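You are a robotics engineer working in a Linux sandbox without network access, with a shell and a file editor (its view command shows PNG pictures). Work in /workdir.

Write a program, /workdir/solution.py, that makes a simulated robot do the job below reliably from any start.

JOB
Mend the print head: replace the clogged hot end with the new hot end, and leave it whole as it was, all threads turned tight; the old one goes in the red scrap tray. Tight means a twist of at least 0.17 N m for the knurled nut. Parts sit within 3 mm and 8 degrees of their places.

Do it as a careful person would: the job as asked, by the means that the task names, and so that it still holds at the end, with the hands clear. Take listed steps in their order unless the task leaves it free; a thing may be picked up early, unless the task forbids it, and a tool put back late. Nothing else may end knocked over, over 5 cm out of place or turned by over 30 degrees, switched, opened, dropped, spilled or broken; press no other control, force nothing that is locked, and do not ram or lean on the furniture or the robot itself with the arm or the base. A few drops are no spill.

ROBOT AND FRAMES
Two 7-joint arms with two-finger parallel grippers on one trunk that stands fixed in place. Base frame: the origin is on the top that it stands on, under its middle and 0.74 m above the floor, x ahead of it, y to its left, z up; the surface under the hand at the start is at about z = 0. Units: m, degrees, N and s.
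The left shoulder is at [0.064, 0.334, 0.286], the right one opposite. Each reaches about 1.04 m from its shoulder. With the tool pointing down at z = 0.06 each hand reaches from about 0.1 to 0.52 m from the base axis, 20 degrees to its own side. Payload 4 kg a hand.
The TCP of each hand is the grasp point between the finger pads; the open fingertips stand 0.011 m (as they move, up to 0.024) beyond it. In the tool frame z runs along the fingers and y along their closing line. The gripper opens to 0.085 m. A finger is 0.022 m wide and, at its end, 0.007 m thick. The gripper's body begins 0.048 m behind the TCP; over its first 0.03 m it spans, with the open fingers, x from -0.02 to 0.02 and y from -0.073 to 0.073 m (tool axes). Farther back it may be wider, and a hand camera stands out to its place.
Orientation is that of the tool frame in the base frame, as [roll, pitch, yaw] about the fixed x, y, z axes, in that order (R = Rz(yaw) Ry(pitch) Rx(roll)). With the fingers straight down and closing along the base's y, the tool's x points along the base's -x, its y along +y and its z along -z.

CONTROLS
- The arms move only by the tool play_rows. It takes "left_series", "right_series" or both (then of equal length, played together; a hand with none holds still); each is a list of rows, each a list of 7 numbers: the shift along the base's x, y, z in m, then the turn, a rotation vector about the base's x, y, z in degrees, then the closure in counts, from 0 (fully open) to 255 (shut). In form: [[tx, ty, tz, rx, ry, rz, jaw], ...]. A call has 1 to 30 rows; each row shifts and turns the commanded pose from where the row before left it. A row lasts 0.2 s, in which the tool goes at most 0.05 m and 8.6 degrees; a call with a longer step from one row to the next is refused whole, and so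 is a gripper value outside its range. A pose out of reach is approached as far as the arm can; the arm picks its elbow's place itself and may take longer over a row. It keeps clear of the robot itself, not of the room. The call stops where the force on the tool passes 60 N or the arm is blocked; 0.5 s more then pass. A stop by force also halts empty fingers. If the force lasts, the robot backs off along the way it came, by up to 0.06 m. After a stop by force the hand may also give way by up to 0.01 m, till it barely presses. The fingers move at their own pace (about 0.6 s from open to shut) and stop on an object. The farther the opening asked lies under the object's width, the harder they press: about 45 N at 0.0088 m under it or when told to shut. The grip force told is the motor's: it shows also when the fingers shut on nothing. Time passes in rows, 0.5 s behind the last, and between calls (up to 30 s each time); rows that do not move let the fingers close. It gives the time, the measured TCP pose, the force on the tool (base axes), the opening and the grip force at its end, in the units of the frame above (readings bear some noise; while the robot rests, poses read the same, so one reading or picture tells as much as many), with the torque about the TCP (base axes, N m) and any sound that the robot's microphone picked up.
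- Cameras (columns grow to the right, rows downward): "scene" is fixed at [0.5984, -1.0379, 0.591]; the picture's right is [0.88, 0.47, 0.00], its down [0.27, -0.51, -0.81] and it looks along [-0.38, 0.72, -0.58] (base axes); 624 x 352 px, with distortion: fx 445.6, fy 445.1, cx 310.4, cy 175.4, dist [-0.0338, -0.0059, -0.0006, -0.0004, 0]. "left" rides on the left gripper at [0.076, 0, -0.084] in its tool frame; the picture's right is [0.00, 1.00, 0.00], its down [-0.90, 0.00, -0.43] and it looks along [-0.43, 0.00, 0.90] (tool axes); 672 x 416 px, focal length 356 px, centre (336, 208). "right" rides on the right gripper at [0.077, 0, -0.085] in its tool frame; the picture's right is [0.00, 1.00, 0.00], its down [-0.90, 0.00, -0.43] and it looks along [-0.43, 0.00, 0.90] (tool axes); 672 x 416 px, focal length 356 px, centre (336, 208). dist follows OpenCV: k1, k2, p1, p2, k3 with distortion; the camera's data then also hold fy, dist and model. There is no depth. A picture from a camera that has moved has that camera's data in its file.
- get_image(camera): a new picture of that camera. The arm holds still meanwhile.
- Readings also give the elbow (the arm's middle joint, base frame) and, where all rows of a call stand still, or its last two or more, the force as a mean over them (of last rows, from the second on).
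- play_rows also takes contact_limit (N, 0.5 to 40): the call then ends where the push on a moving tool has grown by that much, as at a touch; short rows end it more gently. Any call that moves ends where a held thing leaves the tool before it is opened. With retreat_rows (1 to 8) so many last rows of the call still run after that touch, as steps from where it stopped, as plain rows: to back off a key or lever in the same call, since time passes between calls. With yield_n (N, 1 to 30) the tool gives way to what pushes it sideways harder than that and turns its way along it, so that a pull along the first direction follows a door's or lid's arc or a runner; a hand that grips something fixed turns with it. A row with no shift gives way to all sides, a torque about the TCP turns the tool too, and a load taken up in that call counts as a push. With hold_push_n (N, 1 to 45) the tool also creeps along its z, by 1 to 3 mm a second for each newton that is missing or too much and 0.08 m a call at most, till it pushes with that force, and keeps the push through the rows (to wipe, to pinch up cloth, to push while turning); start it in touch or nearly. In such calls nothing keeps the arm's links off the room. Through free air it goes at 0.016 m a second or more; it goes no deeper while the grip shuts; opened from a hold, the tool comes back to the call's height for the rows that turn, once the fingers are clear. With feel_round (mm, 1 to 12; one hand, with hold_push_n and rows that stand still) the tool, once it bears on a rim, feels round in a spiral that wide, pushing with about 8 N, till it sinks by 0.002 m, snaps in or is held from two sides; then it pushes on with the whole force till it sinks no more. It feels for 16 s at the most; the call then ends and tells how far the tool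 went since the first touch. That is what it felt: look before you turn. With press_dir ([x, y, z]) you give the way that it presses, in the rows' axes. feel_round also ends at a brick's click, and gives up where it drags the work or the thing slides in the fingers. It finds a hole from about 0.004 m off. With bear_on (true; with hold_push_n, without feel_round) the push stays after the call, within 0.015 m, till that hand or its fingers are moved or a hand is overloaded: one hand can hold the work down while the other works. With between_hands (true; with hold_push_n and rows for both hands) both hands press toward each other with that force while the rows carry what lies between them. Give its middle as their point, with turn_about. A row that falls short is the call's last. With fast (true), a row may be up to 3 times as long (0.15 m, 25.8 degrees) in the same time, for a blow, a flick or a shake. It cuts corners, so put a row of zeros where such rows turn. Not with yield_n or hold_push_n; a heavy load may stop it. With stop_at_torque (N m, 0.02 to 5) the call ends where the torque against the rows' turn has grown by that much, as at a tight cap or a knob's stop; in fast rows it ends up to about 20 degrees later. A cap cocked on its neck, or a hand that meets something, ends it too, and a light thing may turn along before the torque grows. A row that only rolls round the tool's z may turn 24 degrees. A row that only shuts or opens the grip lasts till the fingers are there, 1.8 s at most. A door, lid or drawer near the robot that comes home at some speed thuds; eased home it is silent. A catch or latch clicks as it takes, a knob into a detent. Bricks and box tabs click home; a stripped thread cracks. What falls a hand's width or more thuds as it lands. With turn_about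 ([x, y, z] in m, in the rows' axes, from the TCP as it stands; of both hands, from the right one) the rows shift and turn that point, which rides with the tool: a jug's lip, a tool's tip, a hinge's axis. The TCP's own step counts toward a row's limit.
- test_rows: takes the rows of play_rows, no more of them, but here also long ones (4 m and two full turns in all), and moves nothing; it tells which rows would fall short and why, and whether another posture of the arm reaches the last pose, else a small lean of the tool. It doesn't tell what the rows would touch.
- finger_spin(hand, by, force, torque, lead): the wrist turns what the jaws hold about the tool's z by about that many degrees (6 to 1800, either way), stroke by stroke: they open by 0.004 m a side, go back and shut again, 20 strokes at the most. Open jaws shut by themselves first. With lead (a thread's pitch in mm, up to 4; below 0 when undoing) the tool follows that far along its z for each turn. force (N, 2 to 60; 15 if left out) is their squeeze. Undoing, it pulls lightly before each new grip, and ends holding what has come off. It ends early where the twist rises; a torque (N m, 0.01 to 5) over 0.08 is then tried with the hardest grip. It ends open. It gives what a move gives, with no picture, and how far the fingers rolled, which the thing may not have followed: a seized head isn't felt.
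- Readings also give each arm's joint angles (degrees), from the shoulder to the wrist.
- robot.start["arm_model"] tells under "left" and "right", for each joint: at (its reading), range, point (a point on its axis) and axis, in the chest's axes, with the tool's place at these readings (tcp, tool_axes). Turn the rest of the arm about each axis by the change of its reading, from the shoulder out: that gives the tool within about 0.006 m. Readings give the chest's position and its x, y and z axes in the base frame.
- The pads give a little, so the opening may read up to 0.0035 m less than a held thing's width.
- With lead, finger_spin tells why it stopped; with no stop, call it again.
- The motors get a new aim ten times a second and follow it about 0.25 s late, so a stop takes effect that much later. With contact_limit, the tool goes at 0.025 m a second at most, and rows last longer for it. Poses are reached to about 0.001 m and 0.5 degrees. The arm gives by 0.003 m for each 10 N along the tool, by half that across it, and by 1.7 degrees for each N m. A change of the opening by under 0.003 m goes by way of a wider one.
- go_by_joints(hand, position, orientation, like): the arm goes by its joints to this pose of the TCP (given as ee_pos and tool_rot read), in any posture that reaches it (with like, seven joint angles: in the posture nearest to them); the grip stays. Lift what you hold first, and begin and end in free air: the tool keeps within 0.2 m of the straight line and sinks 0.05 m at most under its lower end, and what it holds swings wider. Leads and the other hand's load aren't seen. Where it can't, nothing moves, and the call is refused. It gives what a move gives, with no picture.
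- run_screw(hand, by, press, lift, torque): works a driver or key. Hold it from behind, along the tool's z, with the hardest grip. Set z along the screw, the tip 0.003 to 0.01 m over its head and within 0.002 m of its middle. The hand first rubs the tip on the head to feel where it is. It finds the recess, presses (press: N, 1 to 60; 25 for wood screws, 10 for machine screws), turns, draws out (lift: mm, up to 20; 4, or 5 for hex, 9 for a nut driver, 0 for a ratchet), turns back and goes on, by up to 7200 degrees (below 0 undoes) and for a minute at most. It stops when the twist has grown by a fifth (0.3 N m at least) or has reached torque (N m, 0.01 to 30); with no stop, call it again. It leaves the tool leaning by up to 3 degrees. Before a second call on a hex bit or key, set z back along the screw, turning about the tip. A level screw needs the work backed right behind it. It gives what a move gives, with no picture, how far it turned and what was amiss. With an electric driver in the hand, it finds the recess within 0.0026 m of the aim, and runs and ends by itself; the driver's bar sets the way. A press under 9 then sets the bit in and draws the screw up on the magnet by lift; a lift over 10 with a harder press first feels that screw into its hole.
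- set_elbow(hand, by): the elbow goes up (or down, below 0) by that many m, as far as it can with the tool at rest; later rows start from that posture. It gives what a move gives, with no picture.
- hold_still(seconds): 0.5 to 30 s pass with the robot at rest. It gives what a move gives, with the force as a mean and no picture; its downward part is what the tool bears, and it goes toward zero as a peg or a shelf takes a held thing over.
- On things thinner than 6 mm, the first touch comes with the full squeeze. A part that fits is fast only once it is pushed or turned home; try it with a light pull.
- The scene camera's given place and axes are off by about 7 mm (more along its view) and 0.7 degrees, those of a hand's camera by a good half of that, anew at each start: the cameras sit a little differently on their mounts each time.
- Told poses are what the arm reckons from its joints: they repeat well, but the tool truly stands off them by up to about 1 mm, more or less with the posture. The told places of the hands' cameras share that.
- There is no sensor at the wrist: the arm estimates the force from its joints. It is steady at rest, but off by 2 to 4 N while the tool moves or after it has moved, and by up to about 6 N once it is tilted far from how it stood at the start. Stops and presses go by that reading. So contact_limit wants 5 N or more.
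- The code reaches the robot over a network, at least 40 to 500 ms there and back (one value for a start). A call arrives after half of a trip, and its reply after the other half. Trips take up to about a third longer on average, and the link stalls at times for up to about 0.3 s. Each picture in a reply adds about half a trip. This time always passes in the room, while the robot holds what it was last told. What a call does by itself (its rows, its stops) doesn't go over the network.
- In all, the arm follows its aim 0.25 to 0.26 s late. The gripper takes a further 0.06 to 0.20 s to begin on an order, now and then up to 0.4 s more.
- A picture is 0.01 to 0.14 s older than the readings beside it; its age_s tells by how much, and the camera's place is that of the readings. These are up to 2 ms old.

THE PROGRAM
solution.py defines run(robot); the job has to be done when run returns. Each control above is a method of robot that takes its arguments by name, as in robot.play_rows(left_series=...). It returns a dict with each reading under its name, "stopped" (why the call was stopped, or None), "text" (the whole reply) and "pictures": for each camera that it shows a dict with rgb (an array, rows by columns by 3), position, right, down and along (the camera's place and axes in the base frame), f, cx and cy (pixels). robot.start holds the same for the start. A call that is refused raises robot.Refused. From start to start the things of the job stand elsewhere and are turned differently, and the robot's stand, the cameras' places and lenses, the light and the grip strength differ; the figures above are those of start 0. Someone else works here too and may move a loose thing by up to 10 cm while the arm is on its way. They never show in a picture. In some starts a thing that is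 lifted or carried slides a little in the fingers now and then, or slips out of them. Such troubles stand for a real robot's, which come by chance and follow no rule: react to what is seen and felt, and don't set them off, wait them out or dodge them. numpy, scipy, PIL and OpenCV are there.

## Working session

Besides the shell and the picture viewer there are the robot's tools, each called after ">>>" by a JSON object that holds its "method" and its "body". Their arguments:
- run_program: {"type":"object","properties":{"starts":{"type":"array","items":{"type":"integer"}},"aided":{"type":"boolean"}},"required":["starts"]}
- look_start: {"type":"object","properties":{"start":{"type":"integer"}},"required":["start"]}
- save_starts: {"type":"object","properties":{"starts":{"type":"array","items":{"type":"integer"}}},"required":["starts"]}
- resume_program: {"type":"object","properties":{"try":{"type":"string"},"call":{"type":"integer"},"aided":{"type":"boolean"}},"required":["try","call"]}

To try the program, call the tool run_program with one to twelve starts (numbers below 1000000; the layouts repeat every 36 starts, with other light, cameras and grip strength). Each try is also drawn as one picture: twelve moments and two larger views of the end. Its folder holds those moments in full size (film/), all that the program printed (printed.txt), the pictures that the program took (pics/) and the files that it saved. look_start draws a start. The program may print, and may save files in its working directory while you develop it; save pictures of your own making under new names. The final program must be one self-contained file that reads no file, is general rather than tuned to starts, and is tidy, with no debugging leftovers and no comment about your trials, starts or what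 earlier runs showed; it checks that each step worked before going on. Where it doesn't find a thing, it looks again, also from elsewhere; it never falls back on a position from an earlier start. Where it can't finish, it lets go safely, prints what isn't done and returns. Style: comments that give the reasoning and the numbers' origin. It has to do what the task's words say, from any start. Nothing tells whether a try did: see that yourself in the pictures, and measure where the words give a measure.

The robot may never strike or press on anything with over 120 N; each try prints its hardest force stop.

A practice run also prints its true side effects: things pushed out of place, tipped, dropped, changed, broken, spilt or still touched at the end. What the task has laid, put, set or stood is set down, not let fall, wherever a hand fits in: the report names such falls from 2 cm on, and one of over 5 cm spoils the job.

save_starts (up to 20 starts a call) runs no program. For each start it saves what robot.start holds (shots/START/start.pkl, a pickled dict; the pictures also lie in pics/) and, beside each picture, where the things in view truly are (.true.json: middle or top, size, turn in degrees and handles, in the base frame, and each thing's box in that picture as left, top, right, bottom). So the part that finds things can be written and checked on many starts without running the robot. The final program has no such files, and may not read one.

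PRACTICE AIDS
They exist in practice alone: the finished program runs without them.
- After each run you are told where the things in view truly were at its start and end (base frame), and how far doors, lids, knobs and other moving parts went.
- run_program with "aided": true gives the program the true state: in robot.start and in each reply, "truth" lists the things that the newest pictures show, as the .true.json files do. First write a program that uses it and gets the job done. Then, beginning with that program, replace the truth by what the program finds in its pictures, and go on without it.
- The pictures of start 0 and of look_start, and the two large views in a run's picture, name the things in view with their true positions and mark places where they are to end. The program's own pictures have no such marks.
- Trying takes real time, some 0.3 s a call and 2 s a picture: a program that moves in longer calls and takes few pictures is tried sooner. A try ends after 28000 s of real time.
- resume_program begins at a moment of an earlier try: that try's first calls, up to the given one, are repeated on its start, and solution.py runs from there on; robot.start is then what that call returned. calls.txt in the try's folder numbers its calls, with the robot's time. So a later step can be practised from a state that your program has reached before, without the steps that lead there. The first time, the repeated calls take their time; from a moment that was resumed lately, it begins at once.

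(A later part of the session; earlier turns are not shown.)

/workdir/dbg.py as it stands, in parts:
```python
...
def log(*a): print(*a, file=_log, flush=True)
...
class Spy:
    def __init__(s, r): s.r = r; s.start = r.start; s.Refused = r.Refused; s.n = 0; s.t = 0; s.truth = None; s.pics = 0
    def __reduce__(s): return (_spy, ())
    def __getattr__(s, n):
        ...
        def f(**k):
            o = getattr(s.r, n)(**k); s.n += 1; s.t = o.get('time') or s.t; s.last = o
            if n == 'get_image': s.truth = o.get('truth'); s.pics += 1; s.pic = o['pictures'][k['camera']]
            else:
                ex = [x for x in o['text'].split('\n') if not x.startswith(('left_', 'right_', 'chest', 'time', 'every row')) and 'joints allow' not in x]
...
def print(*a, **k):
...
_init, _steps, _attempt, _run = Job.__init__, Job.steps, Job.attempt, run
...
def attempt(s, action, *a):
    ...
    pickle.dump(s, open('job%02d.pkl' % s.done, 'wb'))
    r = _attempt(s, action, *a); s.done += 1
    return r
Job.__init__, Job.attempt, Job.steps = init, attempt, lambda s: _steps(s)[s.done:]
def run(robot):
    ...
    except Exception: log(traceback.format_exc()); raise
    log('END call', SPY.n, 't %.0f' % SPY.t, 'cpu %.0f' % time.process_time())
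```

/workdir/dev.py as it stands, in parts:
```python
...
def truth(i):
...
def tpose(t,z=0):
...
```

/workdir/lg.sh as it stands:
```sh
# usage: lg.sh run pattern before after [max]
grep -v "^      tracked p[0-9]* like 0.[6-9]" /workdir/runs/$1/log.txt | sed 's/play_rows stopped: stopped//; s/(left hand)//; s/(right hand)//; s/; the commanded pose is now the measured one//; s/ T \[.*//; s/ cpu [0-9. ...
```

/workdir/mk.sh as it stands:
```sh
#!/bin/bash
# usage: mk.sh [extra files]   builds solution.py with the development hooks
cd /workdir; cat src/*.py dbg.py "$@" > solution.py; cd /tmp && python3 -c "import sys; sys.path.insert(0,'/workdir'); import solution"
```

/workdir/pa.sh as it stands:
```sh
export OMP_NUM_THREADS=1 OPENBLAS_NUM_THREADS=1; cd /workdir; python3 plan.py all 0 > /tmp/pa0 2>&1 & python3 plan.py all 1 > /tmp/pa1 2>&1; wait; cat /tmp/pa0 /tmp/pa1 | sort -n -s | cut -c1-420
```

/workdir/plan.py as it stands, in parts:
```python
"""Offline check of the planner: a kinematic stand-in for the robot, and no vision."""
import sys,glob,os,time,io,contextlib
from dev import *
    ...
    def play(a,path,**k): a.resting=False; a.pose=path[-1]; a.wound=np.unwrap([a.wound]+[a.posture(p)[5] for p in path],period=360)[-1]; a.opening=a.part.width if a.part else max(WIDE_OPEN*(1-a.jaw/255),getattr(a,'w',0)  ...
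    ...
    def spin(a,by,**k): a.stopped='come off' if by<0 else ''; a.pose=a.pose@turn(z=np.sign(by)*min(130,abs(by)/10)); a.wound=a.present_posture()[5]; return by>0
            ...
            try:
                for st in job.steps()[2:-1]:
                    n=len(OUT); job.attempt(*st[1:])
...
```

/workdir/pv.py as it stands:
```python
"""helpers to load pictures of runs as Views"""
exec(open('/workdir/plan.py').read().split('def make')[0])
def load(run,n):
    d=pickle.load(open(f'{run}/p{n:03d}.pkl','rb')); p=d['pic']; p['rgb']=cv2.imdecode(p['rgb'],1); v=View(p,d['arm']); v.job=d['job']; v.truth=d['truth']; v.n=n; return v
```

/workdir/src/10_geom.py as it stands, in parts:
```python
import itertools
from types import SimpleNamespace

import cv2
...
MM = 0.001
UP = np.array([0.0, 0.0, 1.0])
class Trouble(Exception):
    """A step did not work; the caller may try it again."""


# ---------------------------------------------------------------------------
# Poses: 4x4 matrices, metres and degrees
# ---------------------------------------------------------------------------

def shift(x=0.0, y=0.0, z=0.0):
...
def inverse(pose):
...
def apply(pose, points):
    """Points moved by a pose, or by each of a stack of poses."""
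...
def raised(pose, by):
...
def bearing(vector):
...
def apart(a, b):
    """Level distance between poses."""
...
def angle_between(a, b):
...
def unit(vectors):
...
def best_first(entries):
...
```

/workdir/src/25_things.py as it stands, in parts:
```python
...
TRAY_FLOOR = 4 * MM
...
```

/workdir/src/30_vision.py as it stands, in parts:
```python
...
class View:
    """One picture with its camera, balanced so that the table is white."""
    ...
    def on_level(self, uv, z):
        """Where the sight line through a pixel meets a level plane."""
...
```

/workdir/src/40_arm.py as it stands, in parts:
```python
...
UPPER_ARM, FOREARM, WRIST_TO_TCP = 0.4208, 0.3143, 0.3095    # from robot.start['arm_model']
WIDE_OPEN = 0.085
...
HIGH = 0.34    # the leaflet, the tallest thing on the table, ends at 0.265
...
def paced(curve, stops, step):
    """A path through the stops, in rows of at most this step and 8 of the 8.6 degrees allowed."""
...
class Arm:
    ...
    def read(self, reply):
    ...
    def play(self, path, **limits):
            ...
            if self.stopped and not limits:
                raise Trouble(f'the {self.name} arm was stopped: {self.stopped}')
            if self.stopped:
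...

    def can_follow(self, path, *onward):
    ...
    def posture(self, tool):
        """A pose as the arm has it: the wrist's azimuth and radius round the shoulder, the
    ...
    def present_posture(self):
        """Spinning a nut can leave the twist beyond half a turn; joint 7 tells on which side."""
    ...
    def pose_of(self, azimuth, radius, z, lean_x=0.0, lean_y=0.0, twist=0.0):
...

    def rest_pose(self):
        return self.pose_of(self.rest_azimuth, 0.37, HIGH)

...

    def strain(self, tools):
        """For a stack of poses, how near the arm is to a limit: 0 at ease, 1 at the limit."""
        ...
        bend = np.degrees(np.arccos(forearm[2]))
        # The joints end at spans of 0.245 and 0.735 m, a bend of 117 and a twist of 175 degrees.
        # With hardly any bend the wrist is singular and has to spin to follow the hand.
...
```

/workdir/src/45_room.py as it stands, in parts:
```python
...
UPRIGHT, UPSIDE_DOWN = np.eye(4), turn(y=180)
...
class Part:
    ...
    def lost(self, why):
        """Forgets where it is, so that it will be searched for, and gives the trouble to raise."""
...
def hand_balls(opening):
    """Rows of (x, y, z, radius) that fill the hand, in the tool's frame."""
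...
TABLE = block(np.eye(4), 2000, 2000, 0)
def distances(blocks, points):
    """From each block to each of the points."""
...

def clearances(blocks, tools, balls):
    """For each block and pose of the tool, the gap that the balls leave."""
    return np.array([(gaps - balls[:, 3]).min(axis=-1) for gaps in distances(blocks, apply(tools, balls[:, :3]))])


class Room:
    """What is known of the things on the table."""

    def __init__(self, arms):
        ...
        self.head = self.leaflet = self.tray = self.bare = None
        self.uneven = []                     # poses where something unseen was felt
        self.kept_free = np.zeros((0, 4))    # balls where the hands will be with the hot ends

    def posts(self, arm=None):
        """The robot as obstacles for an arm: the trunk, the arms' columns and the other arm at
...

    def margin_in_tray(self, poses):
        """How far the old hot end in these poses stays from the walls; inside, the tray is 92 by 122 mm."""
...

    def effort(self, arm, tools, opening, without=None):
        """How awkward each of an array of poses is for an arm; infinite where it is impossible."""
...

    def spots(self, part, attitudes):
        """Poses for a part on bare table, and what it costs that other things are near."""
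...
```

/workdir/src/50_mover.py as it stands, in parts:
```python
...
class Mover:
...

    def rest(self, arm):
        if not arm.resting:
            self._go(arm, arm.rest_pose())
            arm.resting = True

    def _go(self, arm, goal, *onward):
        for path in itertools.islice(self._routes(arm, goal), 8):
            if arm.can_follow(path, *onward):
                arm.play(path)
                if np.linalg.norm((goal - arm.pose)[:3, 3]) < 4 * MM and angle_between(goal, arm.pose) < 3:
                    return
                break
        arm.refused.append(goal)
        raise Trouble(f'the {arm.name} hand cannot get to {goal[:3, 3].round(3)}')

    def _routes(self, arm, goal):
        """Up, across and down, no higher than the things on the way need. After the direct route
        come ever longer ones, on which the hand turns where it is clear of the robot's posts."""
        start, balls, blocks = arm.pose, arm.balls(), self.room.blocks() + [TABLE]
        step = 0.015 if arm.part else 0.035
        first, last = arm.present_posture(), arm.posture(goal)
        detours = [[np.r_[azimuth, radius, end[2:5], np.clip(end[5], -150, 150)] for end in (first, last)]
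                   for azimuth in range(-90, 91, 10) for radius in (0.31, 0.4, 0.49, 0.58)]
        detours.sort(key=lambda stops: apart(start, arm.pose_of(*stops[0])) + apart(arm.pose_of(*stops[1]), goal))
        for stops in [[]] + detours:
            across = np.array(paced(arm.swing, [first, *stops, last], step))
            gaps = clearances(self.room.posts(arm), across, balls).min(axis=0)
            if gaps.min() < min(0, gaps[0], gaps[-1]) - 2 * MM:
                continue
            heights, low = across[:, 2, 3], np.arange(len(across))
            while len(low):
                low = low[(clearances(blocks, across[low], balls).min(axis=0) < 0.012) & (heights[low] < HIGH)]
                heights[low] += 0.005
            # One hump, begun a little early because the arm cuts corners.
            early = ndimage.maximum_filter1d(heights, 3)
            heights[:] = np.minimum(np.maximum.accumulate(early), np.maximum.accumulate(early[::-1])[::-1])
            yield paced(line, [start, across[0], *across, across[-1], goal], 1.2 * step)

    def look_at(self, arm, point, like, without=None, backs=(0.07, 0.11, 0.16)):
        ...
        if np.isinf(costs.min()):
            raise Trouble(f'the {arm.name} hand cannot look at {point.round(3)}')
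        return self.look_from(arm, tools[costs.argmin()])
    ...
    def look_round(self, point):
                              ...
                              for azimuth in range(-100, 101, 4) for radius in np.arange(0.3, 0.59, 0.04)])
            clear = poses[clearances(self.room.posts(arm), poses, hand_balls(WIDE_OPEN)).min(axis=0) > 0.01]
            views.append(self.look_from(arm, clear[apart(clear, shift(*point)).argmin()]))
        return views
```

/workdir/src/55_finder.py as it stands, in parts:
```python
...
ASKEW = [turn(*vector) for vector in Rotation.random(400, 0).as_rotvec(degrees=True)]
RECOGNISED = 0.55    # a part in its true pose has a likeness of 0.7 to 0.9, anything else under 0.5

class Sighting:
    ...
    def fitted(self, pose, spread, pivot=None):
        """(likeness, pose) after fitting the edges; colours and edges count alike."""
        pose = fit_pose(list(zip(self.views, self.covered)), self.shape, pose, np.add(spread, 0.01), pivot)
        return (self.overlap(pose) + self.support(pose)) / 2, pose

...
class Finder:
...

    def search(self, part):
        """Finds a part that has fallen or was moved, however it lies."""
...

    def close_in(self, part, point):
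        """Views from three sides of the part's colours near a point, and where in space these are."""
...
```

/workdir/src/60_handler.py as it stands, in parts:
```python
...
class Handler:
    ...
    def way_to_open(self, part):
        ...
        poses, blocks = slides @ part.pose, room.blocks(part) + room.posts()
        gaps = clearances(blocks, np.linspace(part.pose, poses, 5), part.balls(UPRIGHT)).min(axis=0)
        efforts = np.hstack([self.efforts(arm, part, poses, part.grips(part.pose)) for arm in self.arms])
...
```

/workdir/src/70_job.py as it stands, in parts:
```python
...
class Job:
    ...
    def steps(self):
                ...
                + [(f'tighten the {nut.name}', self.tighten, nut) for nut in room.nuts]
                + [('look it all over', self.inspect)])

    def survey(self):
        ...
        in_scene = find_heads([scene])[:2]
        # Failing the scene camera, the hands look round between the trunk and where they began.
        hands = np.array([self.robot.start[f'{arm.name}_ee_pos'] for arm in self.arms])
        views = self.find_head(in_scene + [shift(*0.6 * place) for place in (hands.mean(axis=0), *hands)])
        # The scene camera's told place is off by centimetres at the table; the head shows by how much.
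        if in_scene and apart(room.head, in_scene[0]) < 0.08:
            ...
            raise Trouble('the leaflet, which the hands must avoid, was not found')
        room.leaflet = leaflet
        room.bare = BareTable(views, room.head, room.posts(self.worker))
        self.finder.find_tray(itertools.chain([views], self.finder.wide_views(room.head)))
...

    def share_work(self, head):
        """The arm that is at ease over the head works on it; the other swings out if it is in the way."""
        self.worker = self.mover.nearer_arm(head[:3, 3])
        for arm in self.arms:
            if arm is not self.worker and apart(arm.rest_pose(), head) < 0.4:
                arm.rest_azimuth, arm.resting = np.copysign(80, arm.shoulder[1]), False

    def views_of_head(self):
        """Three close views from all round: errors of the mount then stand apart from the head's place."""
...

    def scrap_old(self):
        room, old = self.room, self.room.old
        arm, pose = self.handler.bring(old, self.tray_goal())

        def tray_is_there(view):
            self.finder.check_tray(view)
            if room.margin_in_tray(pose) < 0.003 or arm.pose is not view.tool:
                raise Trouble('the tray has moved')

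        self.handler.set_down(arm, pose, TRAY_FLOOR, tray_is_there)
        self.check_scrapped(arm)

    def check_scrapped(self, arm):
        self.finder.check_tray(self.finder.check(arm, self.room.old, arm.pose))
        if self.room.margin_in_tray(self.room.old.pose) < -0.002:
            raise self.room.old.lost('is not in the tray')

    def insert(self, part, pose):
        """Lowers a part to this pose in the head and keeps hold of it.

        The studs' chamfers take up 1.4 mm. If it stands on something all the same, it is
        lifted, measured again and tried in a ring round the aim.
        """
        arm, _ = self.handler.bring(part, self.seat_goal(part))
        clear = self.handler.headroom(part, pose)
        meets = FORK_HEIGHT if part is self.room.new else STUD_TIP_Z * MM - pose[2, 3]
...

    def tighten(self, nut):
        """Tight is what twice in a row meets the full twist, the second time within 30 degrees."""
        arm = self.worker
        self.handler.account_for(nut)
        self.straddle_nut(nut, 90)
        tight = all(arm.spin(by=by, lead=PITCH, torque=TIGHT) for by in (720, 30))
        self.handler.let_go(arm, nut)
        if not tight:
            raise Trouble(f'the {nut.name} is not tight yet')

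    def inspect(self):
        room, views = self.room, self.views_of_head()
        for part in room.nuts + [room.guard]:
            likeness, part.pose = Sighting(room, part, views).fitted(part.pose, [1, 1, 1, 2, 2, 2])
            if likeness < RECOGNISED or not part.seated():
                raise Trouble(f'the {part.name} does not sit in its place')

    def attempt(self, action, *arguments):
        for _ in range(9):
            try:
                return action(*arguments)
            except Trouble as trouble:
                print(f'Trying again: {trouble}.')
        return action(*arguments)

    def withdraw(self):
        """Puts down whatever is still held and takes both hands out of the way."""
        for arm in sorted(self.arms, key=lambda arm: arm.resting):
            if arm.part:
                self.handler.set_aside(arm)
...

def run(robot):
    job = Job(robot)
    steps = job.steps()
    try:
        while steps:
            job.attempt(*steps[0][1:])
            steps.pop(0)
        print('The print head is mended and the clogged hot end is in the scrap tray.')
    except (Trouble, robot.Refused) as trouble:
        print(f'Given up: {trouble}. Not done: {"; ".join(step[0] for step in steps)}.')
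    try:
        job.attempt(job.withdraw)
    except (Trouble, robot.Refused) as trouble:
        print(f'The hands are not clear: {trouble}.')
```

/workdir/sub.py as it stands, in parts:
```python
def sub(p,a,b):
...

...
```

```bash
cd /workdir && grep -l "leant on" runs/*/log.txt; cat > o84.py <<'E'
exec(open('pv.py').read())
vs=[load('runs/023_start84',n) for n in (40,41,42,43)]; job=vs[-1].job; p=job.room.fan
print(p.last_seen[:3,3])
for v in vs:
    print(v.n,v.tool[:3,3].round(2),[(round(o,2),T[:2,3].round(3).tolist()) for o,T in job.finder.glimpses(p,[v],LYING)])
E
python3 o84.py; python3 sh.py 300 2 023_84:40:f 023_84:41:f 023_84:42:f 023_84:43:f 023_84:44:f 023_84:46:f
```

```text
runs/023_start39/log.txt
[ 0.35042257 -0.26301404  0.        ]
40 [ 0.35 -0.27  0.34] [(0.74, [0.354, -0.353]), (0.6, [0.641, -0.233]), (0.12, [0.643, -0.473])]
41 [ 0.35 -0.27  0.34] [(0.91, [0.217, -0.155]), (0.9, [0.246, -0.088]), (0.73, [0.358, -0.353]), (0.73, [-0.079, -0.567]), (0.65, [0.146, -0.233]), (0.42, [0.117, -0.333]), (0.24, [0.464, -0.587])]
42 [ 0.35 -0.27  0.34] [(0.95, [0.219, 0.005]), (0.78, [0.223, -0.139]), (0.75, [-0.098, -0.498]), (0.7, [0.355, -0.355]), (0.59, [0.49, -0.217]), (0.48, [0.097, -0.343]), (0.47, [0.149, -0.225]), (0.2, [-0.268, -0.43])]
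43 [ 0.35 -0.27  0.34] [(0.91, [0.198, 0.006]), (0.89, [0.214, -0.168]), (0.72, [0.354, -0.356]), (0.71, [0.644, -0.207]), (0.63, [0.142, -0.233])]
```

View /workdir/v/m1.png

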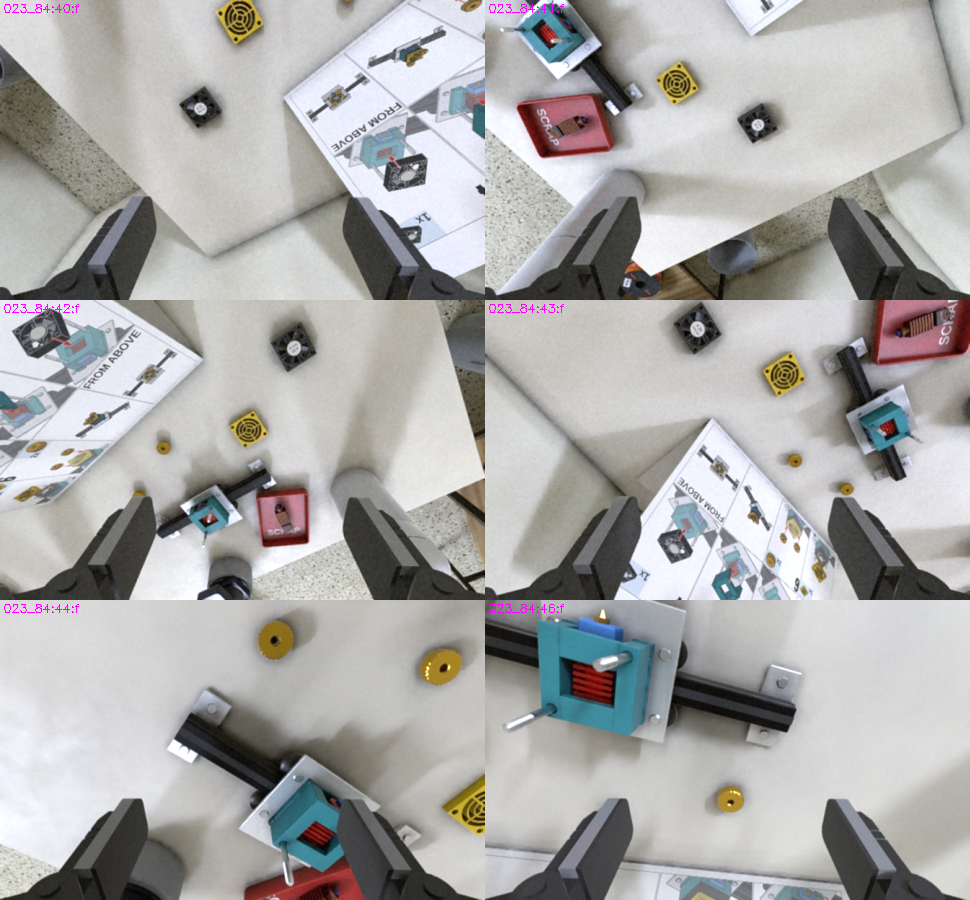

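```bash
cd /workdir && cat runs/02[13]_*/log.txt | grep "tracked p" | sed 's/.*(ov \([0-9.]*\) sup \([0-9.]*\)).*/\1 \2/' | python3 -c "
import sys,numpy as np
a=np.loadtxt(sys.stdin); H=np.histogram2d(a[:,0],a[:,1],[np.arange(0,1.01,.1)]*2)[0].astype(int); print('rows overlap, cols support'); print(H)"; grep -H "examine" runs/02[13]_*/log.txt | grep -v start84 | sed 's/runs.//; s/.log.txt: */ /' | cut -c1-150
```

```text
rows overlap, cols support
[[  6   0   0   0   0   0   0   0   0   0]
 [  0   0   0   0   0   0   0   0   0   0]
 [  0   0   0   0   0   0   0   0   0   0]
 [  0   0   0   0   0   0   0   0   0   0]
 [  0   0   0   0   0   0   0   0   1   0]
 [  0   0   0   0   0   1   0   6  10   0]
 [  0   0   0   0   0   2   0   7  39   0]
 [  0   0   0   0   0   0   4   9  33   2]
 [  0   2   4   0   1   1   7  22  71  14]
 [  0   0   0   0   1  34  89 114 253  43]]
021_start38 examine p29 clogged hot end True 0.70 [176, -126, 8] y-2 t0 TRUE [176, -126, 8] y-2.0 t0 cpu 7.8
021_start39 examine p27 clogged hot end True 0.65 [289, -162, 10] y-51 t90 TRUE [289, -163, 11] y-102.0 t90 cpu 8.1
021_start48 examine p18 fan guard True 0.94 [278, -231, 4] y1 t0 TRUE [278, -232, 5] y-89.0 t0 cpu 3.3
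021_start48 examine p37 new hot end True 0.86 [257, -53, 8] y-22 t0 TRUE [258, -53, 8] y-22.0 t0 cpu 8.3
021_start48 examine p50 fan True 0.81 [396, -301, 8] y-120 t0 TRUE [396, -302, 8] y-120.0 t0 cpu 5.5
021_start48 examine p64 first nut True 0.76 [294, -45, 12] y34 t90 TRUE [294, -45, 11] y35.0 t90 cpu 3.8
021_start77 examine p44 fan False 0.54 [199, -227, 25]  TRUE [82, -75, 8] y-60.0 t0 cpu 6.6
021_start77 examine p47 fan False 0.55 [219, -207, 25]  TRUE [82, -75, 8] y-60.0 t0 cpu 5.2
021_start77 examine p54 fan True 0.55 [222, -215, 16] y-134 t128 TRUE [82, -75, 8] y-60.0 t0 cpu 6.5
023_start39 examine p52 fan guard True 0.91 [207, -184, 18] y-45 t34 TRUE [207, -184, 18] y-45.0 t33 cpu 4.7
023_start39 examine p60 fan guard True 0.91 [207, -184, 18] y-45 t34 TRUE [207, -184, 18] y-45.0 t33 cpu 4.0
023_start44 examine p57 fan guard True 0.91 [305, -209, 12] y-77 t162 TRUE [304, -209, 12] y-77.0 t163 cpu 3.6
023_start75 examine p15 first nut True 0.86 [145, -154, 7] y170 t0 TRUE [145, -154, 7] y-114.0 t0 cpu 2.9
023_start88 examine p35 new hot end True 0.81 [121, -246, 7] y-71 t1 TRUE [120, -246, 8] y-71.0 t0 cpu 7.1
023_start88 examine p44 new hot end True 0.83 [175, -247, 8] y-130 t0 TRUE [174, -247, 8] y-130.0 t0 cpu 8.3
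023_start88 examine p52 new hot end True 0.81 [159, -257, 8] y-129 t0 TRUE [158, -257, 8] y-130.0 t0 cpu 6.3
```

```bash
cd /workdir && ./lg.sh 021_start64 "not tight" 14 4 | cut -c1-250; ./lg.sh 023_start100 "did not go in" 30 0 | cut -c1-150 | tail -12;  ./lg.sh 023_start44 "did not go in" 8 0 | cut -c1-150; cat > o2.py <<'E'
exec(open('pv.py').read())
for s in sorted(map(int,os.listdir('shots'))):
    st=pickle.load(open(f'shots/{s}/start.pkl','rb')); v=View(st['pictures']['scene']); h=tpose(truth(s)['head fan'])[:2,3]
    m=0.3*(np.array(st['left_ee_pos'])+st['right_ee_pos'])
    print(s,[round(Arm(SimpleNamespace(start=st),n).rest_azimuth) for n in ('left','right')],((v.on_level(v.centre,0.0)[:2]-h)*100).round().astype(int),((m[:2]-h)*100).round().astype(int),end='; ')
E
python3 o2.py
```

```text
lift second nut w 0.0236 [-0.0, -0.0, 26.73] lean 0.0 roll -0.0
hold second nut [-0.19, -0.03, 26.73] lean -0.0 roll 0.0
place [219.3, -207.8, 82.1] y-44.9 t0.0 1
hold second nut [-0.17, -0.01, 26.73] lean -0.0 roll 0.0
homed False [ 0.  -0.1 -0.4]
#544 t1384 play_rows stopped in row 10 : touch [0.2198, -0.2078, 0.1133] w 0.0236 F [2.3, 0.1, 0.9]
lower short -0.5 off [0.6 0.1]
#545 t1444 finger_spin fingers rolled: 820.0; strokes: 6 [0.2193, -0.2088, 0.1112] w 0.0364 F [2.1, -1.1, -0.7]
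#546 t1515 finger_spin fingers rolled: 900.0; strokes: 6 [0.2194, -0.2081, 0.1091] w 0.0352 F [1.6, 0.8, 1.0]
#547 t1574 finger_spin fingers rolled: 468.0; strokes: 6; stopped: the twist at the wrist rose to the torque asked for [0.2199, -0.2074, 0.1063] w 0.034 F [1.1, -0.4, -0.4]
check second nut [219.3, -207.8, 81.9] y-44.9 t0.0 | seat [-0.0, 0.0, -0.2] y-0.0 t0.0
STEP 16 tighten first nut call 554 t 1582
#572 t1618 finger_spin fingers rolled: 1.0; strokes: 2; stopped: the twist at the wrist rose to the torque asked for [0.1626, -0.2079, 0.1083] w 0.036 F [1.8, -1.0, 0.8]
#573 t1624 finger_spin fingers rolled: 30.0; strokes: 1 [0.1624, -0.2077, 0.1082] w 0.0352 F [1.2, -0.6, 0.0]
PRINT Trying again: the first nut is not tight yet.
#593 t1660 finger_spin fingers rolled: 2.0; strokes: 2; stopped: the twist at the wrist rose to the torque asked for [0.1642, -0.2079, 0.1075] w 0.0352 F [0.8, -0.3, -0.4]
#594 t1671 finger_spin fingers rolled: 1.0; strokes: 2; stopped: the twist at the wrist rose to the torque asked for [0.1644, -0.2081, 0.1067] w 0.034 F [-0.6, -0.2, 0.3]
STEP 17 tighten second nut call 596 t 1674
#608 t1700 finger_spin fingers rolled: 21.0; strokes: 2; stopped: the twist at the wrist rose to the torque asked for [0.2197, -0.2078, 0.1092] w 0.0364 F [1.0, -1.4, -0.5]
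label [0.91, 0.19, 0.39, 0.17]
check fan [-26.6, -208.0, -0.0] y-89.2 t0.0 | seat [-153.9, -153.9, -57.4] y-44.2 t0.0
shut #379 0.0499 45.4
lift fan w 0.0499 [0.0, -0.0, 24.15] lean 0.0 roll -0.0
hold fan [0.07, -0.03, 25.12] lean 0.2 roll -0.0
place [191.0, -207.8, 57.4] y-45.0 t0.0 1
hold fan [0.0, -0.02, 28.02] lean -0.1 roll -0.0
place [-25.2, -226.0, 3.0] y-90.0 t0.0 1208
hold fan [0.07, -0.02, 27.95] lean -0.1 roll -0.0
#392 t971 play_rows stopped in row 9 : touch [-0.0258, -0.2267, 0.0281] w 0.0499 F [1.2, -0.9, 2.0]
lower short 0.1 off [-0.2 -0.2]
PRINT Trying again: the fan did not go in.
homed False [-1.1 -0.3  0.4]
#325 t938 play_rows stopped in row 5 : touch [0.2638, -0.2774, 0.0731] w 0.0221 F [0.0, -1.0, 2.8]
lower short 3.4 off [ 0.2 -0.2]
hold new hot end [-1.06, -0.06, 37.07] lean -2.7 roll -0.0
place [371.2, -255.9, 3.0] y0.0 t0.0 2992
hold new hot end [-1.78, 0.01, 36.92] lean -5.4 roll -0.0
#334 t954 play_rows stopped in row 12 : touch [0.3716, -0.2562, 0.0374] w 0.0221 F [-0.2, 0.0, 1.1]
lower short -0.3 off [ 0.3 -0.5]
PRINT Trying again: the new hot end did not go in.
0 [-42, -29] [-5 -3] [ 1 10]; 1 [-36, -26] [ 0 10] [ 4 12]; 2 [-37, -14] [-10  15] [ 2 15]; 3 [-45, -21] [-2  9] [ 1 12]; 4 [-44, -31] [1 7] [7 3]; 5 [-35, -25] [17  1] [ 2 13]; 6 [-36, -35] [-30  37] [4 9]; 7 [-44, -28] [-2 11] [ 0 10]; 8 [-39, -39] [ 8 -9] [3 7]; 9 [-39, -28] [ 4 12] [ 3 10]; 10 [-44, -27] [23 -5] [-1 12]; 11 [-46, -40] [17 -9] [0 7]; 12 [-46, -22] [ 8 -5] [ 7 -8]; 13 [-44, -30] [  4 -12] [ 0 10]; 14 [-47, -26] [-2  1] [-1 10]; 15 [-46, -23] [-18  27] [ 1 11]; 16 [-43, -24] [-11  23] [ 2 11]; 17 [-37, -34] [-7 18] [3 9]; 18 [-37, -29] [ 1 10] [ 2 11]; 19 [-44, -19] [1 9] [ 0 13]; 20 [-44, -29] [-6  0] [-1 11]; 21 [-39, -30] [-3 -7] [-1 12]; 22 [-42, -27] [-2  5] [-1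 12]; 23 [-36, -39] [15 -6] [3 8]; 24 [-43, -29] [ 31 -10] [ 1 11]; 25 [-46, -35] [0 9] [0 8]; 26 [-37, -23] [0 9] [ 2 13]; 27 [-43, -30] [-7  0] [-1 11]; 28 [-39, -37] [-8  3] [8 2]; 29 [-42, -26] [18 -4] [ 0 12]; 30 [-36, -25] [3 2] [ 2 13]; 31 [-41, -28] [0 1] [5 7]; 32 [-44, -31] [-10   6] [ 0 10]; 33 [-42, -23] [-3 -4] [ 0 12]; 34 [-44, -24] [ 2 22] [ 0 11]; 35 [-40, -18] [-4 14] [-1 15]; 37 [-45, -31] [ 4 -1] [-2 11]; 69 [-43, -39] [ 48 -39] [0 8]; 73 [-46, -23] [ 12 -17] [ 0 11]; 105 [-35, -23] [-1 11] [ 2 14]; 109 [-34, -21] [3 6] [ 3 14]; 141 [-41, -40] [-1 14] [0 8]; 145 [-41, -40] [-18  16] [0 8]; 177 [-42, -32] [ 0 10] [-3 12]; 
```

```bash
cd /workdir && rm -rf src_bak3 && cp -r src src_bak3 && cat > e1.py <<'E'
from sub import sub, between
# likeness
sub('55',"RECOGNISED = 0.55    # a part in its true pose has a likeness of 0.7 to 0.9, anything else under 0.5","RECOGNISED = 0.5    # a part in its true pose has a likeness of 0.6 to 0.9, a look-alike about 0.4")
sub('55','''"""(likeness, pose) after fitting the edges; colours and edges count alike."""''','''"""(likeness, pose) after fitting the edges: a harmonic mean, so colours and edges must both agree."""''')
sub('55',"        return (self.overlap(pose) + self.support(pose)) / 2, pose","        overlap, support = self.overlap(pose), self.support(pose)\n        return 2 * overlap * support / (overlap + support + 1e-9), pose")
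between('55',"    def search(self, part):","    def close_in(",'''    def candidates(self, part, views):
        """Distinct places where a part may lie, first those that look most like it in all the views."""
        sighting, places = Sighting(self.room, part, views), []
        fits = [sighting.fitted(pose, [3, 3, 0, 0, 0, 5]) for overlap, pose in self.glimpses(part, views, LYING)
                if overlap > 0.3 and apart(pose, self.room.head) < 0.5]
        for _, pose in best_first((likeness - 0.5 * apart(pose, part.last_seen), pose) for likeness, pose in fits):
            if all(np.linalg.norm(apply(pose, part.middle) - place) > 0.04 for place in places):
                places.append(apply(pose, part.middle))
        return places

    def search(self, part):
        """Finds a part that has fallen or was moved, however it lies."""
        for views in self.wide_views(part.last_seen):
            for place in self.candidates(part, views)[:2] + [apply(part.last_seen, part.middle)]:
                with contextlib.suppress(OutOfReach):
                    if self.examine(part, place):
                        return
        raise Trouble(f'the {part.name} was not found')

''')
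sub('10',"import itertools\nfrom types import SimpleNamespace\n","import contextlib\nimport itertools\n")
sub('10','''the caller may try it again."""
''','''the caller may try it again."""


class OutOfReach(Trouble):
    """A hand has no way to where it was wanted."""
''')
# memory
between('45',"def clearances(","class Room",'''def clearances(blocks, tools, balls):
    """For each block and each of a stack of the tool's poses, the gap that the balls leave."""
    batches = np.array_split(tools, len(tools) * len(balls) // 40000 + 1)    # to keep the arrays small
    return np.hstack([[(gaps - balls[:, 3]).min(axis=1) for gaps in distances(blocks, apply(batch, balls[:, :3]))]
                      for batch in batches])


''')
between('45',"    def effort(self","    def spots(",'''    def wall_gaps(self, arm, tools):
        """For a stack of poses, how far the hand and the elbow, which is 0.12 m thick, stay from the wall."""
        balls, planes = hand_balls(WIDE_OPEN)[-10:], self.wall @ tools
        hand = planes[:, :3] @ balls[:, :3].T + planes[:, 3:] - balls[:, 3]
        elbow = arm.elbows(tools) @ self.wall[:3] + self.wall[3] - 0.06
        return np.minimum(hand.min(axis=1), elbow.min(axis=0))

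    def effort(self, arm, tools, opening, without=None):
        """How awkward each of an array of poses is for an arm; infinite where it is impossible."""
        stack = tools.reshape(-1, 4, 4)
        effort = np.full(len(stack), np.inf)
        some = np.flatnonzero(stack[:, 2, 2] < -0.5)    # hands come from above, leant by 60 degrees at most
        strain = np.where(self.wall_gaps(arm, stack[some]) > 0, arm.strain(stack[some]), 1)
        for refused in arm.refused:
            strain[(apart(stack[some], refused) < 0.02) & (angle_between(stack[some], refused) < 12)] = 1
        some, strain = some[strain < 1], strain[strain < 1]
        gaps = clearances(self.blocks(without) + self.posts(arm) + [TABLE], stack[some], hand_balls(opening))
        crowding = np.where(gaps > 1 * MM, (1 - gaps / 0.02).clip(0) ** 2, np.inf).sum(axis=0)
        effort[some] = 2 * strain ** 2 + np.arccos(np.minimum(-stack[some, 2, 2], 1)) + crowding
        return effort.reshape(tools.shape[:-2])

''')
sub('45',"        self.uneven = []  ","        self.wall = np.array([0, 0, 0, 1])   # a plane; this one is clear of everything\n        self.uneven = []  ")
sub('45',"    def margin_in_tray(",'''    def set_leaflet(self, leaflet):
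        """The leaflet stands at the back of the table. A wall runs along there, 0.44 m behind the rail."""
        self.leaflet = leaflet
        forward = -self.head[:3, 1] * np.sign((inverse(self.head) @ leaflet)[1, 3])
        self.wall = np.r_[forward, 0.44 - forward @ self.head[:3, 3]]

    def margin_in_tray(''')
between('40',"    def strain(self","        # The joints end at",'''    def joints(self, tools, swivel=0.0):
        """Wrist and elbow, from the shoulder, for a stack of poses and the elbow's swivel from upright."""
        wrist = tools[:, :3, 3] - WRIST_TO_TCP * tools[:, :3, 2] - self.shoulder
        span, along = np.linalg.norm(wrist, axis=1, keepdims=True), unit(wrist)
        ahead = ((UPPER_ARM ** 2 - FOREARM ** 2) / span + span) / 2
        upright, swivel = unit(UP - along * along[:, 2:]), np.radians(swivel)[..., None]
        out = np.cos(swivel) * upright + np.sin(swivel) * np.cross(upright, along)
        return wrist, ahead * along + np.sqrt(np.maximum(UPPER_ARM ** 2 - ahead ** 2, 0)) * out

    def elbows(self, tools):
        """The two outermost places that the elbow may take. The arm swivels it by about half
        of the hand's sideways lean and against a fifth of its twist, give or take 12 degrees."""
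        outward = unit(self.joints(tools)[0] * [1, 1, 0])
        lean = np.degrees(np.arcsin(np.cross(tools[:, :3, 2], outward)[:, 2]))
        twist = bearing(np.einsum('ni,nij->jn', outward, tools[:, :3, :3]))
        return self.shoulder + self.joints(tools, 0.55 * lean - 0.2 * twist + [[-12], [12]])[1]

    def strain(self, tools):
        """For a stack of poses, how near the arm is to a limit: 0 at ease, 1 at the limit."""
        wrist, elbow = self.joints(tools)
        forearm, outward = (np.einsum('ni,nij->jn', unit(v), tools[:, :3, :3])
                            for v in (wrist - elbow, wrist * [1, 1, 0]))
        span, bend = np.linalg.norm(wrist, axis=1), np.degrees(np.arccos(forearm[2]))
''')
sub('40',"    def rest_pose(self):\n        return self.pose_of(self.rest_azimuth, 0.37, HIGH)","    def rest_pose(self, azimuth):\n        return self.pose_of(azimuth, 0.37, HIGH)")
sub('50',"self._go(arm, arm.rest_pose())","self._go(arm, arm.rest_pose(arm.rest_azimuth))")
sub('50',"    def rest(self, arm):",'''    def make_room(self, arm, head):
        """Has an arm rest farther out to its own side: 0.45 m from the head, or as far as the wall lets it."""
        azimuths = np.linspace(bearing(head[:3, 3] - arm.shoulder), np.copysign(80, arm.shoulder[1]), 100)
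        poses = np.array([arm.rest_pose(azimuth) for azimuth in azimuths])
        room = np.where(np.minimum.accumulate(self.room.wall_gaps(arm, poses)) > 0.02, apart(poses, head), 0)
        arm.rest_azimuth = azimuths[room.clip(max=0.45).argmax()]
        arm.resting &= apart(arm.pose, arm.rest_pose(arm.rest_azimuth)) < 0.01

    def rest(self, arm):''')
between('50',"    def _go(self","            heights, low =",'''    def _go(self, arm, goal, *onward):
        for path in itertools.islice(self._routes(arm, goal), 8):
            if arm.can_follow(path, *onward):
                with contextlib.suppress(OutOfReach):
                    arm.play(path)
                if np.linalg.norm((goal - arm.pose)[:3, 3]) < 4 * MM and angle_between(goal, arm.pose) < 3:
                    return
                break
        arm.refused.append(goal)
        raise OutOfReach(f'the {arm.name} hand cannot get to {goal[:3, 3].round(3)}')

    def _routes(self, arm, goal):
        """Up, across and down, no higher than the things on the way need.

        After the direct route come ever longer ones, on which the hand turns where it is clear
        of the robot's posts. Last come those that graze the posts, for the robot itself to judge.
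        """
        def closes_in(gaps, leeway):
            return gaps.min() < min(0, gaps[0], gaps[-1]) - leeway

        start, balls, blocks = arm.pose, arm.balls(), self.room.blocks() + [TABLE]
        step = 0.015 if arm.part else 0.035
        first, last = arm.present_posture(), arm.posture(goal)
        detours = [[np.r_[azimuth, radius, end[2:5], np.clip(end[5], -150, 150)] for end in (first, last)]
                   for azimuth in range(-90, 91, 10) for radius in (0.31, 0.4, 0.49, 0.58)]
        detours.sort(key=lambda stops: apart(start, arm.pose_of(*stops[0])) + apart(arm.pose_of(*stops[1]), goal))
        for leeway, stops in itertools.product((2 * MM, 0.04), [[]] + detours):
            across = np.array(paced(arm.swing, [first, *stops, last], step))
            if (closes_in(clearances(self.room.posts(arm), across, balls).min(axis=0), leeway)
                    or closes_in(self.room.wall_gaps(arm, across), 0.01)):
                continue
''')
sub('50',"raise Trouble(f'the {arm.name} hand cannot look","raise OutOfReach(f'the {arm.name} hand cannot look")
sub('40',"raise Trouble(f'the {self.name} arm was stopped","raise OutOfReach(f'the {self.name} arm was stopped")
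sub('50',"""            clear = poses[clearances(self.room.posts(arm), poses, hand_balls(WIDE_OPEN)).min(axis=0) > 0.01]
""","""            gaps = clearances(self.room.posts(arm), poses, hand_balls(WIDE_OPEN)).min(axis=0)
            clear = poses[np.minimum(gaps, self.room.wall_gaps(arm, poses)) > 0.01]
""")
sub('60',"gaps = clearances(blocks, np.linspace(part.pose, poses, 5), part.balls(UPRIGHT)).min(axis=0)","gaps = np.array([clearances(blocks, on_the_way, part.balls(UPRIGHT)).min(axis=0)\n                         for on_the_way in np.linspace(part.pose, poses, 5)])")
between('70',"        # Failing the scene camera","        # The scene camera's told",'''        # Failing the scene camera, a hand looks round between the trunk and where the hands began.
        hands = np.mean([self.robot.start[f'{arm.name}_ee_pos'] for arm in self.arms], axis=0)
        views = self.find_head(in_scene + [shift(*0.6 * hands)])
''')
sub('70',"        room.leaflet = leaflet\n","        room.set_leaflet(leaflet)\n        for arm in self.arms:\n            self.mover.make_room(arm, room.head)\n")
between('70',"    def share_work(","    def views_of_head(",'''    def share_work(self, head):
        """The arm that is at ease over the head works on it; one that stands right beside it swings out."""
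        self.worker = self.mover.nearer_arm(head[:3, 3])
        for arm in self.arms:
            if apart(shift(*arm.shoulder), head) < 0.35:
                self.mover.make_room(arm, head)

''')
between('70',"    def scrap_old(","    def insert(",'''    def scrap_old(self):
        room, old = self.room, self.room.old

        def in_tray():
            return room.margin_in_tray(old.pose) > -0.003 and apply(old.pose, old.middle)[2] < 0.022

        def tray_is_there(view):
            self.finder.check_tray(view)
            if room.margin_in_tray(pose) < 0.003 or arm.pose is not view.tool:
                raise Trouble('the tray has moved')

        self.handler.account_for(old)
        arm = self.mover.nearer_arm(room.tray[:3, 3])
        if old.pose is None or not in_tray():
            arm, pose = self.handler.bring(old, self.tray_goal())
            self.handler.set_down(arm, pose, TRAY_FLOOR, tray_is_there)
        try:
            self.finder.check_tray(self.finder.check(arm, old, arm.pose))
        except Trouble:
            self.finder.find_tray(self.finder.wide_views(room.tray))    # both may have been moved together
            raise
        if not in_tray():
            raise old.lost('is not in the tray')

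''')
sub('70',"+ [('look it all over', self.inspect)])","+ [('look the head over', self.inspect), ('see that the old hot end is still in the tray', self.scrap_old)])")
between('70',"    def tighten(","    def inspect(",'''    def tighten(self, nut):
        """Tight is what meets the full twist, and then does so again within 30 degrees.

        A light squeeze keeps a quick stroke from stripping the thread; if the pads skid, it is raised.
        """
        arm = self.worker
        self.handler.account_for(nut)
        self.straddle_nut(nut, 90)
        tight = all(any(arm.spin(by=by, force=force, lead=PITCH, torque=TIGHT) for force in (15, 22))
                    for by in (360, 30))
        self.handler.let_go(arm, nut)
        if not tight:
            raise Trouble(f'the {nut.name} is not tight yet')

''')
between('70',"    def attempt(","    def withdraw(",'''    def attempt(self, action, *arguments):
        """Tries a step up to twelve times; every fourth time, poses that were refused get a new chance."""
        for count in range(12):
            for arm in self.arms if count % 4 == 0 else ():
                arm.refused.clear()
            try:
                return action(*arguments)
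            except (Trouble, self.robot.Refused) as trouble:
                print(f'Trouble: {trouble}.')
        raise Trouble('a step failed twelve times')

''')
s=open('src/70_job.py').read()
s=s[:s.index('def run(robot):')]+'''def run(robot):
    job = Job(robot)
    steps = job.steps()
    try:
        while steps:
            job.attempt(*steps[0][1:])
            steps.pop(0)
        print('The print head is mended and the clogged hot end is in the scrap tray.')
    except Exception as error:    # whatever it was, the hands still have to let go
        print(f'Given up: {error}. Not done: {"; ".join(step[0] for step in steps)}.')
    try:
        job.attempt(job.withdraw)
    except Trouble:
        print('Not done: take the hands clear.')
'''
open('src/70_job.py','w').write(s)
E
python3 e1.py && sed -i 's/^import sys,glob,os,time,io,contextlib/import sys,glob,os,time,io,contextlib\nfrom types import SimpleNamespace/; s/room.leaflet=tpose(th\[.print head leaflet.\])@shift(y=-.0965)/room.set_leaflet(tpose(th["print head leaflet"])@shift(y=-.0965)); [job.mover.make_room(a,room.head) for a in job.arms]/; s/job.steps()\[2:-1\]/job.steps()[2:-2]/' plan.py && python3 - <<'E'
import re
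s=open('/workdir/dbg.py').read()
s=s.replace("""    r = _attempt(s, action, *a); s.done += 1
""","""    try: r = _attempt(s, action, *a)
    except Exception: log(traceback.format_exc()); raise
    s.done += 1
""").replace("log('END call', SPY.n,","import resource; log('END %d MB' % (resource.getrusage(0).ru_maxrss // 1000), 'wall %.3f' % SPY.wall, 'call', SPY.n,").replace("s.pics = 0\n","s.pics = 0; s.wall = 1\n").replace("s.last = o\n","s.last = o\n            if 'left_elbow' in o and 'JOB' in globals(): s.wall = min(s.wall, JOB.room.wall @ np.r_[o['left_elbow'], 1])\n")
open('/workdir/dbg.py','w').write(s)
E
cat > o84.py <<'E'
exec(open('pv.py').read())
for run,n,k in (('023_start84',40,3),('021_start77',38,3),('023_start39',46,2),('023_start75',9,0),('023_start88',38,6)):
    vs=[load('runs/'+run,n+i) for i in range(4)]; job=vs[-1].job; p=job.room.parts[k]
    t0=time.time(); print(run,[round(v.tool[2,3],2) for v in vs],p.name,[c.round(3).tolist() for c in job.finder.candidates(p,vs)][:4],'%.1fs'%(time.time()-t0))
E
python3 o84.py; sed -i 's/^vs=/room.wall=0; room.set_leaflet(room.leaflet); vs=/' o44.py; python3 o44.py
```

```text
023_start84 [np.float64(0.34), np.float64(0.34), np.float64(0.34), np.float64(0.34)] fan [[0.353, -0.353, 0.007], [0.207, -0.165, 0.025], [0.141, -0.227, 0.025], [0.238, -0.086, 0.025]] 2.5s
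021_start77 [np.float64(0.34), np.float64(0.12), np.float64(0.12), np.float64(0.12)] fan [[0.082, -0.075, 0.007], [0.178, -0.215, 0.025], [0.209, -0.249, 0.025], [0.218, -0.207, 0.025]] 2.2s
023_start39 [np.float64(0.34), np.float64(0.34), np.float64(0.34), np.float64(0.34)] fan guard [[0.206, -0.185, 0.004], [0.242, -0.638, 0.025]] 0.6s
023_start75 [np.float64(0.34), np.float64(0.34), np.float64(0.34), np.float64(0.34)] first nut [[0.145, -0.154, 0.007]] 0.4s
023_start88 [np.float64(0.34), np.float64(0.34), np.float64(0.34), np.float64(0.34)] new hot end [[0.178, -0.25, 0.008]] 0.7s
True 162.45145294843996
stage 1 0.2s 127 MB
stage 1956 0.5s 151 MB
stage 3560 4.1s 228 MB
stage 9504 7.9s 313 MB
False 8.1s 313
```

```bash
cd /workdir && bash pa.sh 2>&1 | sed 's/\[path strain [0-9.]*\] *//g' | cut -c1-200; ./mk.sh xdrop.py
```

```text
0 clo:L0(1.7) >38,-25 clo:R0(0.6) >49,-50 new:R30(0.9) >37,-24 new:L0(0.3) > 12s 
1 clo:L0(1.7) >24,-11 clo:R10(0.7) >50,-50 new:L0(0.4) > 13s 
2 clo:L0(1.7) >17,-9 clo:R10(0.6) >28,-46 new:R10(0.5) >18,-7 new:L0(0.4) > 10s 
3 clo:L0(1.7) >22,-9 clo:R10(0.5) >50,-50 new:R50(3.2) >25,-14 new:L0(0.3) > 12s 
4 clo:L0(1.8) >29,-16 clo:R10(0.6) >41,-44 new:R40(1.1) >30,-19 new:L0(0.4) > 13s 
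5 clo:L0(1.7) >39,-22 clo:R0(0.4) >48,-51 new:L0(1.4) > 13s 
6 clo:L0(1.7) >24,-14 clo:R20(0.7) >23,-44 new:L0(0.7) > 12s 
7 clo:L0(1.7) >26,-14 clo:R10(0.6) >44,-53 new:R20(0.7) >26,-14 new:L0(0.3) > 12s 
8 clo:L0(1.7) >39,-23 clo:R0(0.5) >36,-49 new:L0(1.0) >37,-24 new:L0(0.3) > 19s 
9 clo:L0(1.7) >41,-23 clo:R0(0.4) >49,-50 new:L0(1.1) > 17s 
10 clo:L0(1.7) >38,-27 new:L0(0.3) > 10s 
11 clo:L0(1.7) >32,-16 clo:R10(0.5) >48,-51 new:L0(0.6) > 11s 
12 clo:L0(1.7) >8,-18 new:L0(1.3) > 10s 
13 clo:L0(1.7) >39,-23 clo:R0(0.5) >46,-37 new:R10(0.5) >38,-23 new:L0(0.3) > 15s 
14 clo:L0(1.7) >13,-14 clo:R20(1.0) >30,-52 new:R20(0.7) >13,-14 new:L0(0.4) > 9s 
15 clo:L0(1.7) >30,-16 clo:R20(0.7) >26,-44 new:L0(0.5) > 13s 
16 clo:L0(1.7) >40,-29 new:L10(0.7) >15,0 new:L0(0.4) > 13s 
17 clo:L0(1.7) >36,-25 clo:R10(0.5) >41,-55 new:R30(0.9) >37,-26 new:L0(0.5) > 12s 
18 clo:L0(1.7) >36,-23 clo:R10(0.5) >50,-50 new:L10(0.9) >36,-23 new:L0(0.3) > 16s 
19 clo:L0(1.7) >39,-25 clo:R0(0.5) >49,-50 new:R0(0.3) >39,-24 new:L0(0.4) > 16s 
20 clo:L0(1.7) >38,-25 clo:R0(0.6) >46,-42 new:R30(0.9) >38,-25 new:L0(0.4) > 20s 
21 clo:L0(1.7) >38,-25 clo:R0(0.6) >41,-55 new:R20(0.9) >38,-25 new:L0(0.5) > 13s 
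22 clo:L0(1.7) >38,-25 clo:R0(0.6) >49,-50 new:L0(0.3) > 14s 
23 clo:L0(1.7) >36,-27 clo:R10(0.5) >44,-45 new:L0(0.3) > 12s 
24 clo:L0(1.7) >31,-14 clo:R10(0.6) >50,-50 new:L0(0.4) > 13s 
25 clo:L0(1.7) >31,-14 clo:R10(0.6) >41,-56 new:R10(0.5) >29,-18 new:L0(0.3) > 14s 
26 clo:L0(1.7) >15,-7 clo:R10(0.5) >48,-47 new:R40(1.1) >13,-10 new:L0(0.3) > 12s 
27 clo:L0(1.7) >19,-9 clo:R10(0.5) >45,-52 new:R30(1.1) >13,-15 new:L0(0.5) > 10s 
28 clo:L0(1.8) >34,-27 clo:R20(0.7) >30,-42 new:L20(2.2) >37,-27 new:L0(0.8) > 12s 
29 clo:L0(1.7) >30,-18 clo:R10(0.5) >35,-54 new:L0(0.3) > 18s 
30 clo:L0(1.7) >36,-27 clo:R20(0.7) >23,-41 new:R10(0.5) >36,-27 new:L0(0.6) > 11s 
31 clo:L0(1.7) >33,-21 clo:R10(0.5) >42,-46 new:R10(0.5) >32,-18 new:L0(0.5) > 14s 
32 clo:L0(1.7) >21,0 clo:R0(0.4) >39,-54 new:R50(1.5) >38,-25 new:L0(0.5) > 13s 
33 clo:L0(1.7) >12,-7 clo:R10(0.7) >50,-50 new:L20(2.3) >12,-7 new:L0(0.5) > 9s 
34 clo:L0(1.7) >13,-9 clo:R10(0.8) >50,-50 new:R10(0.5) >13,-9 new:L0(0.4) > 10s 
35 clo:L0(1.7) >28,-17 clo:R10(0.5) >45,-39 new:R10(0.5) >28,-17 new:L0(0.5) > 14s 
```

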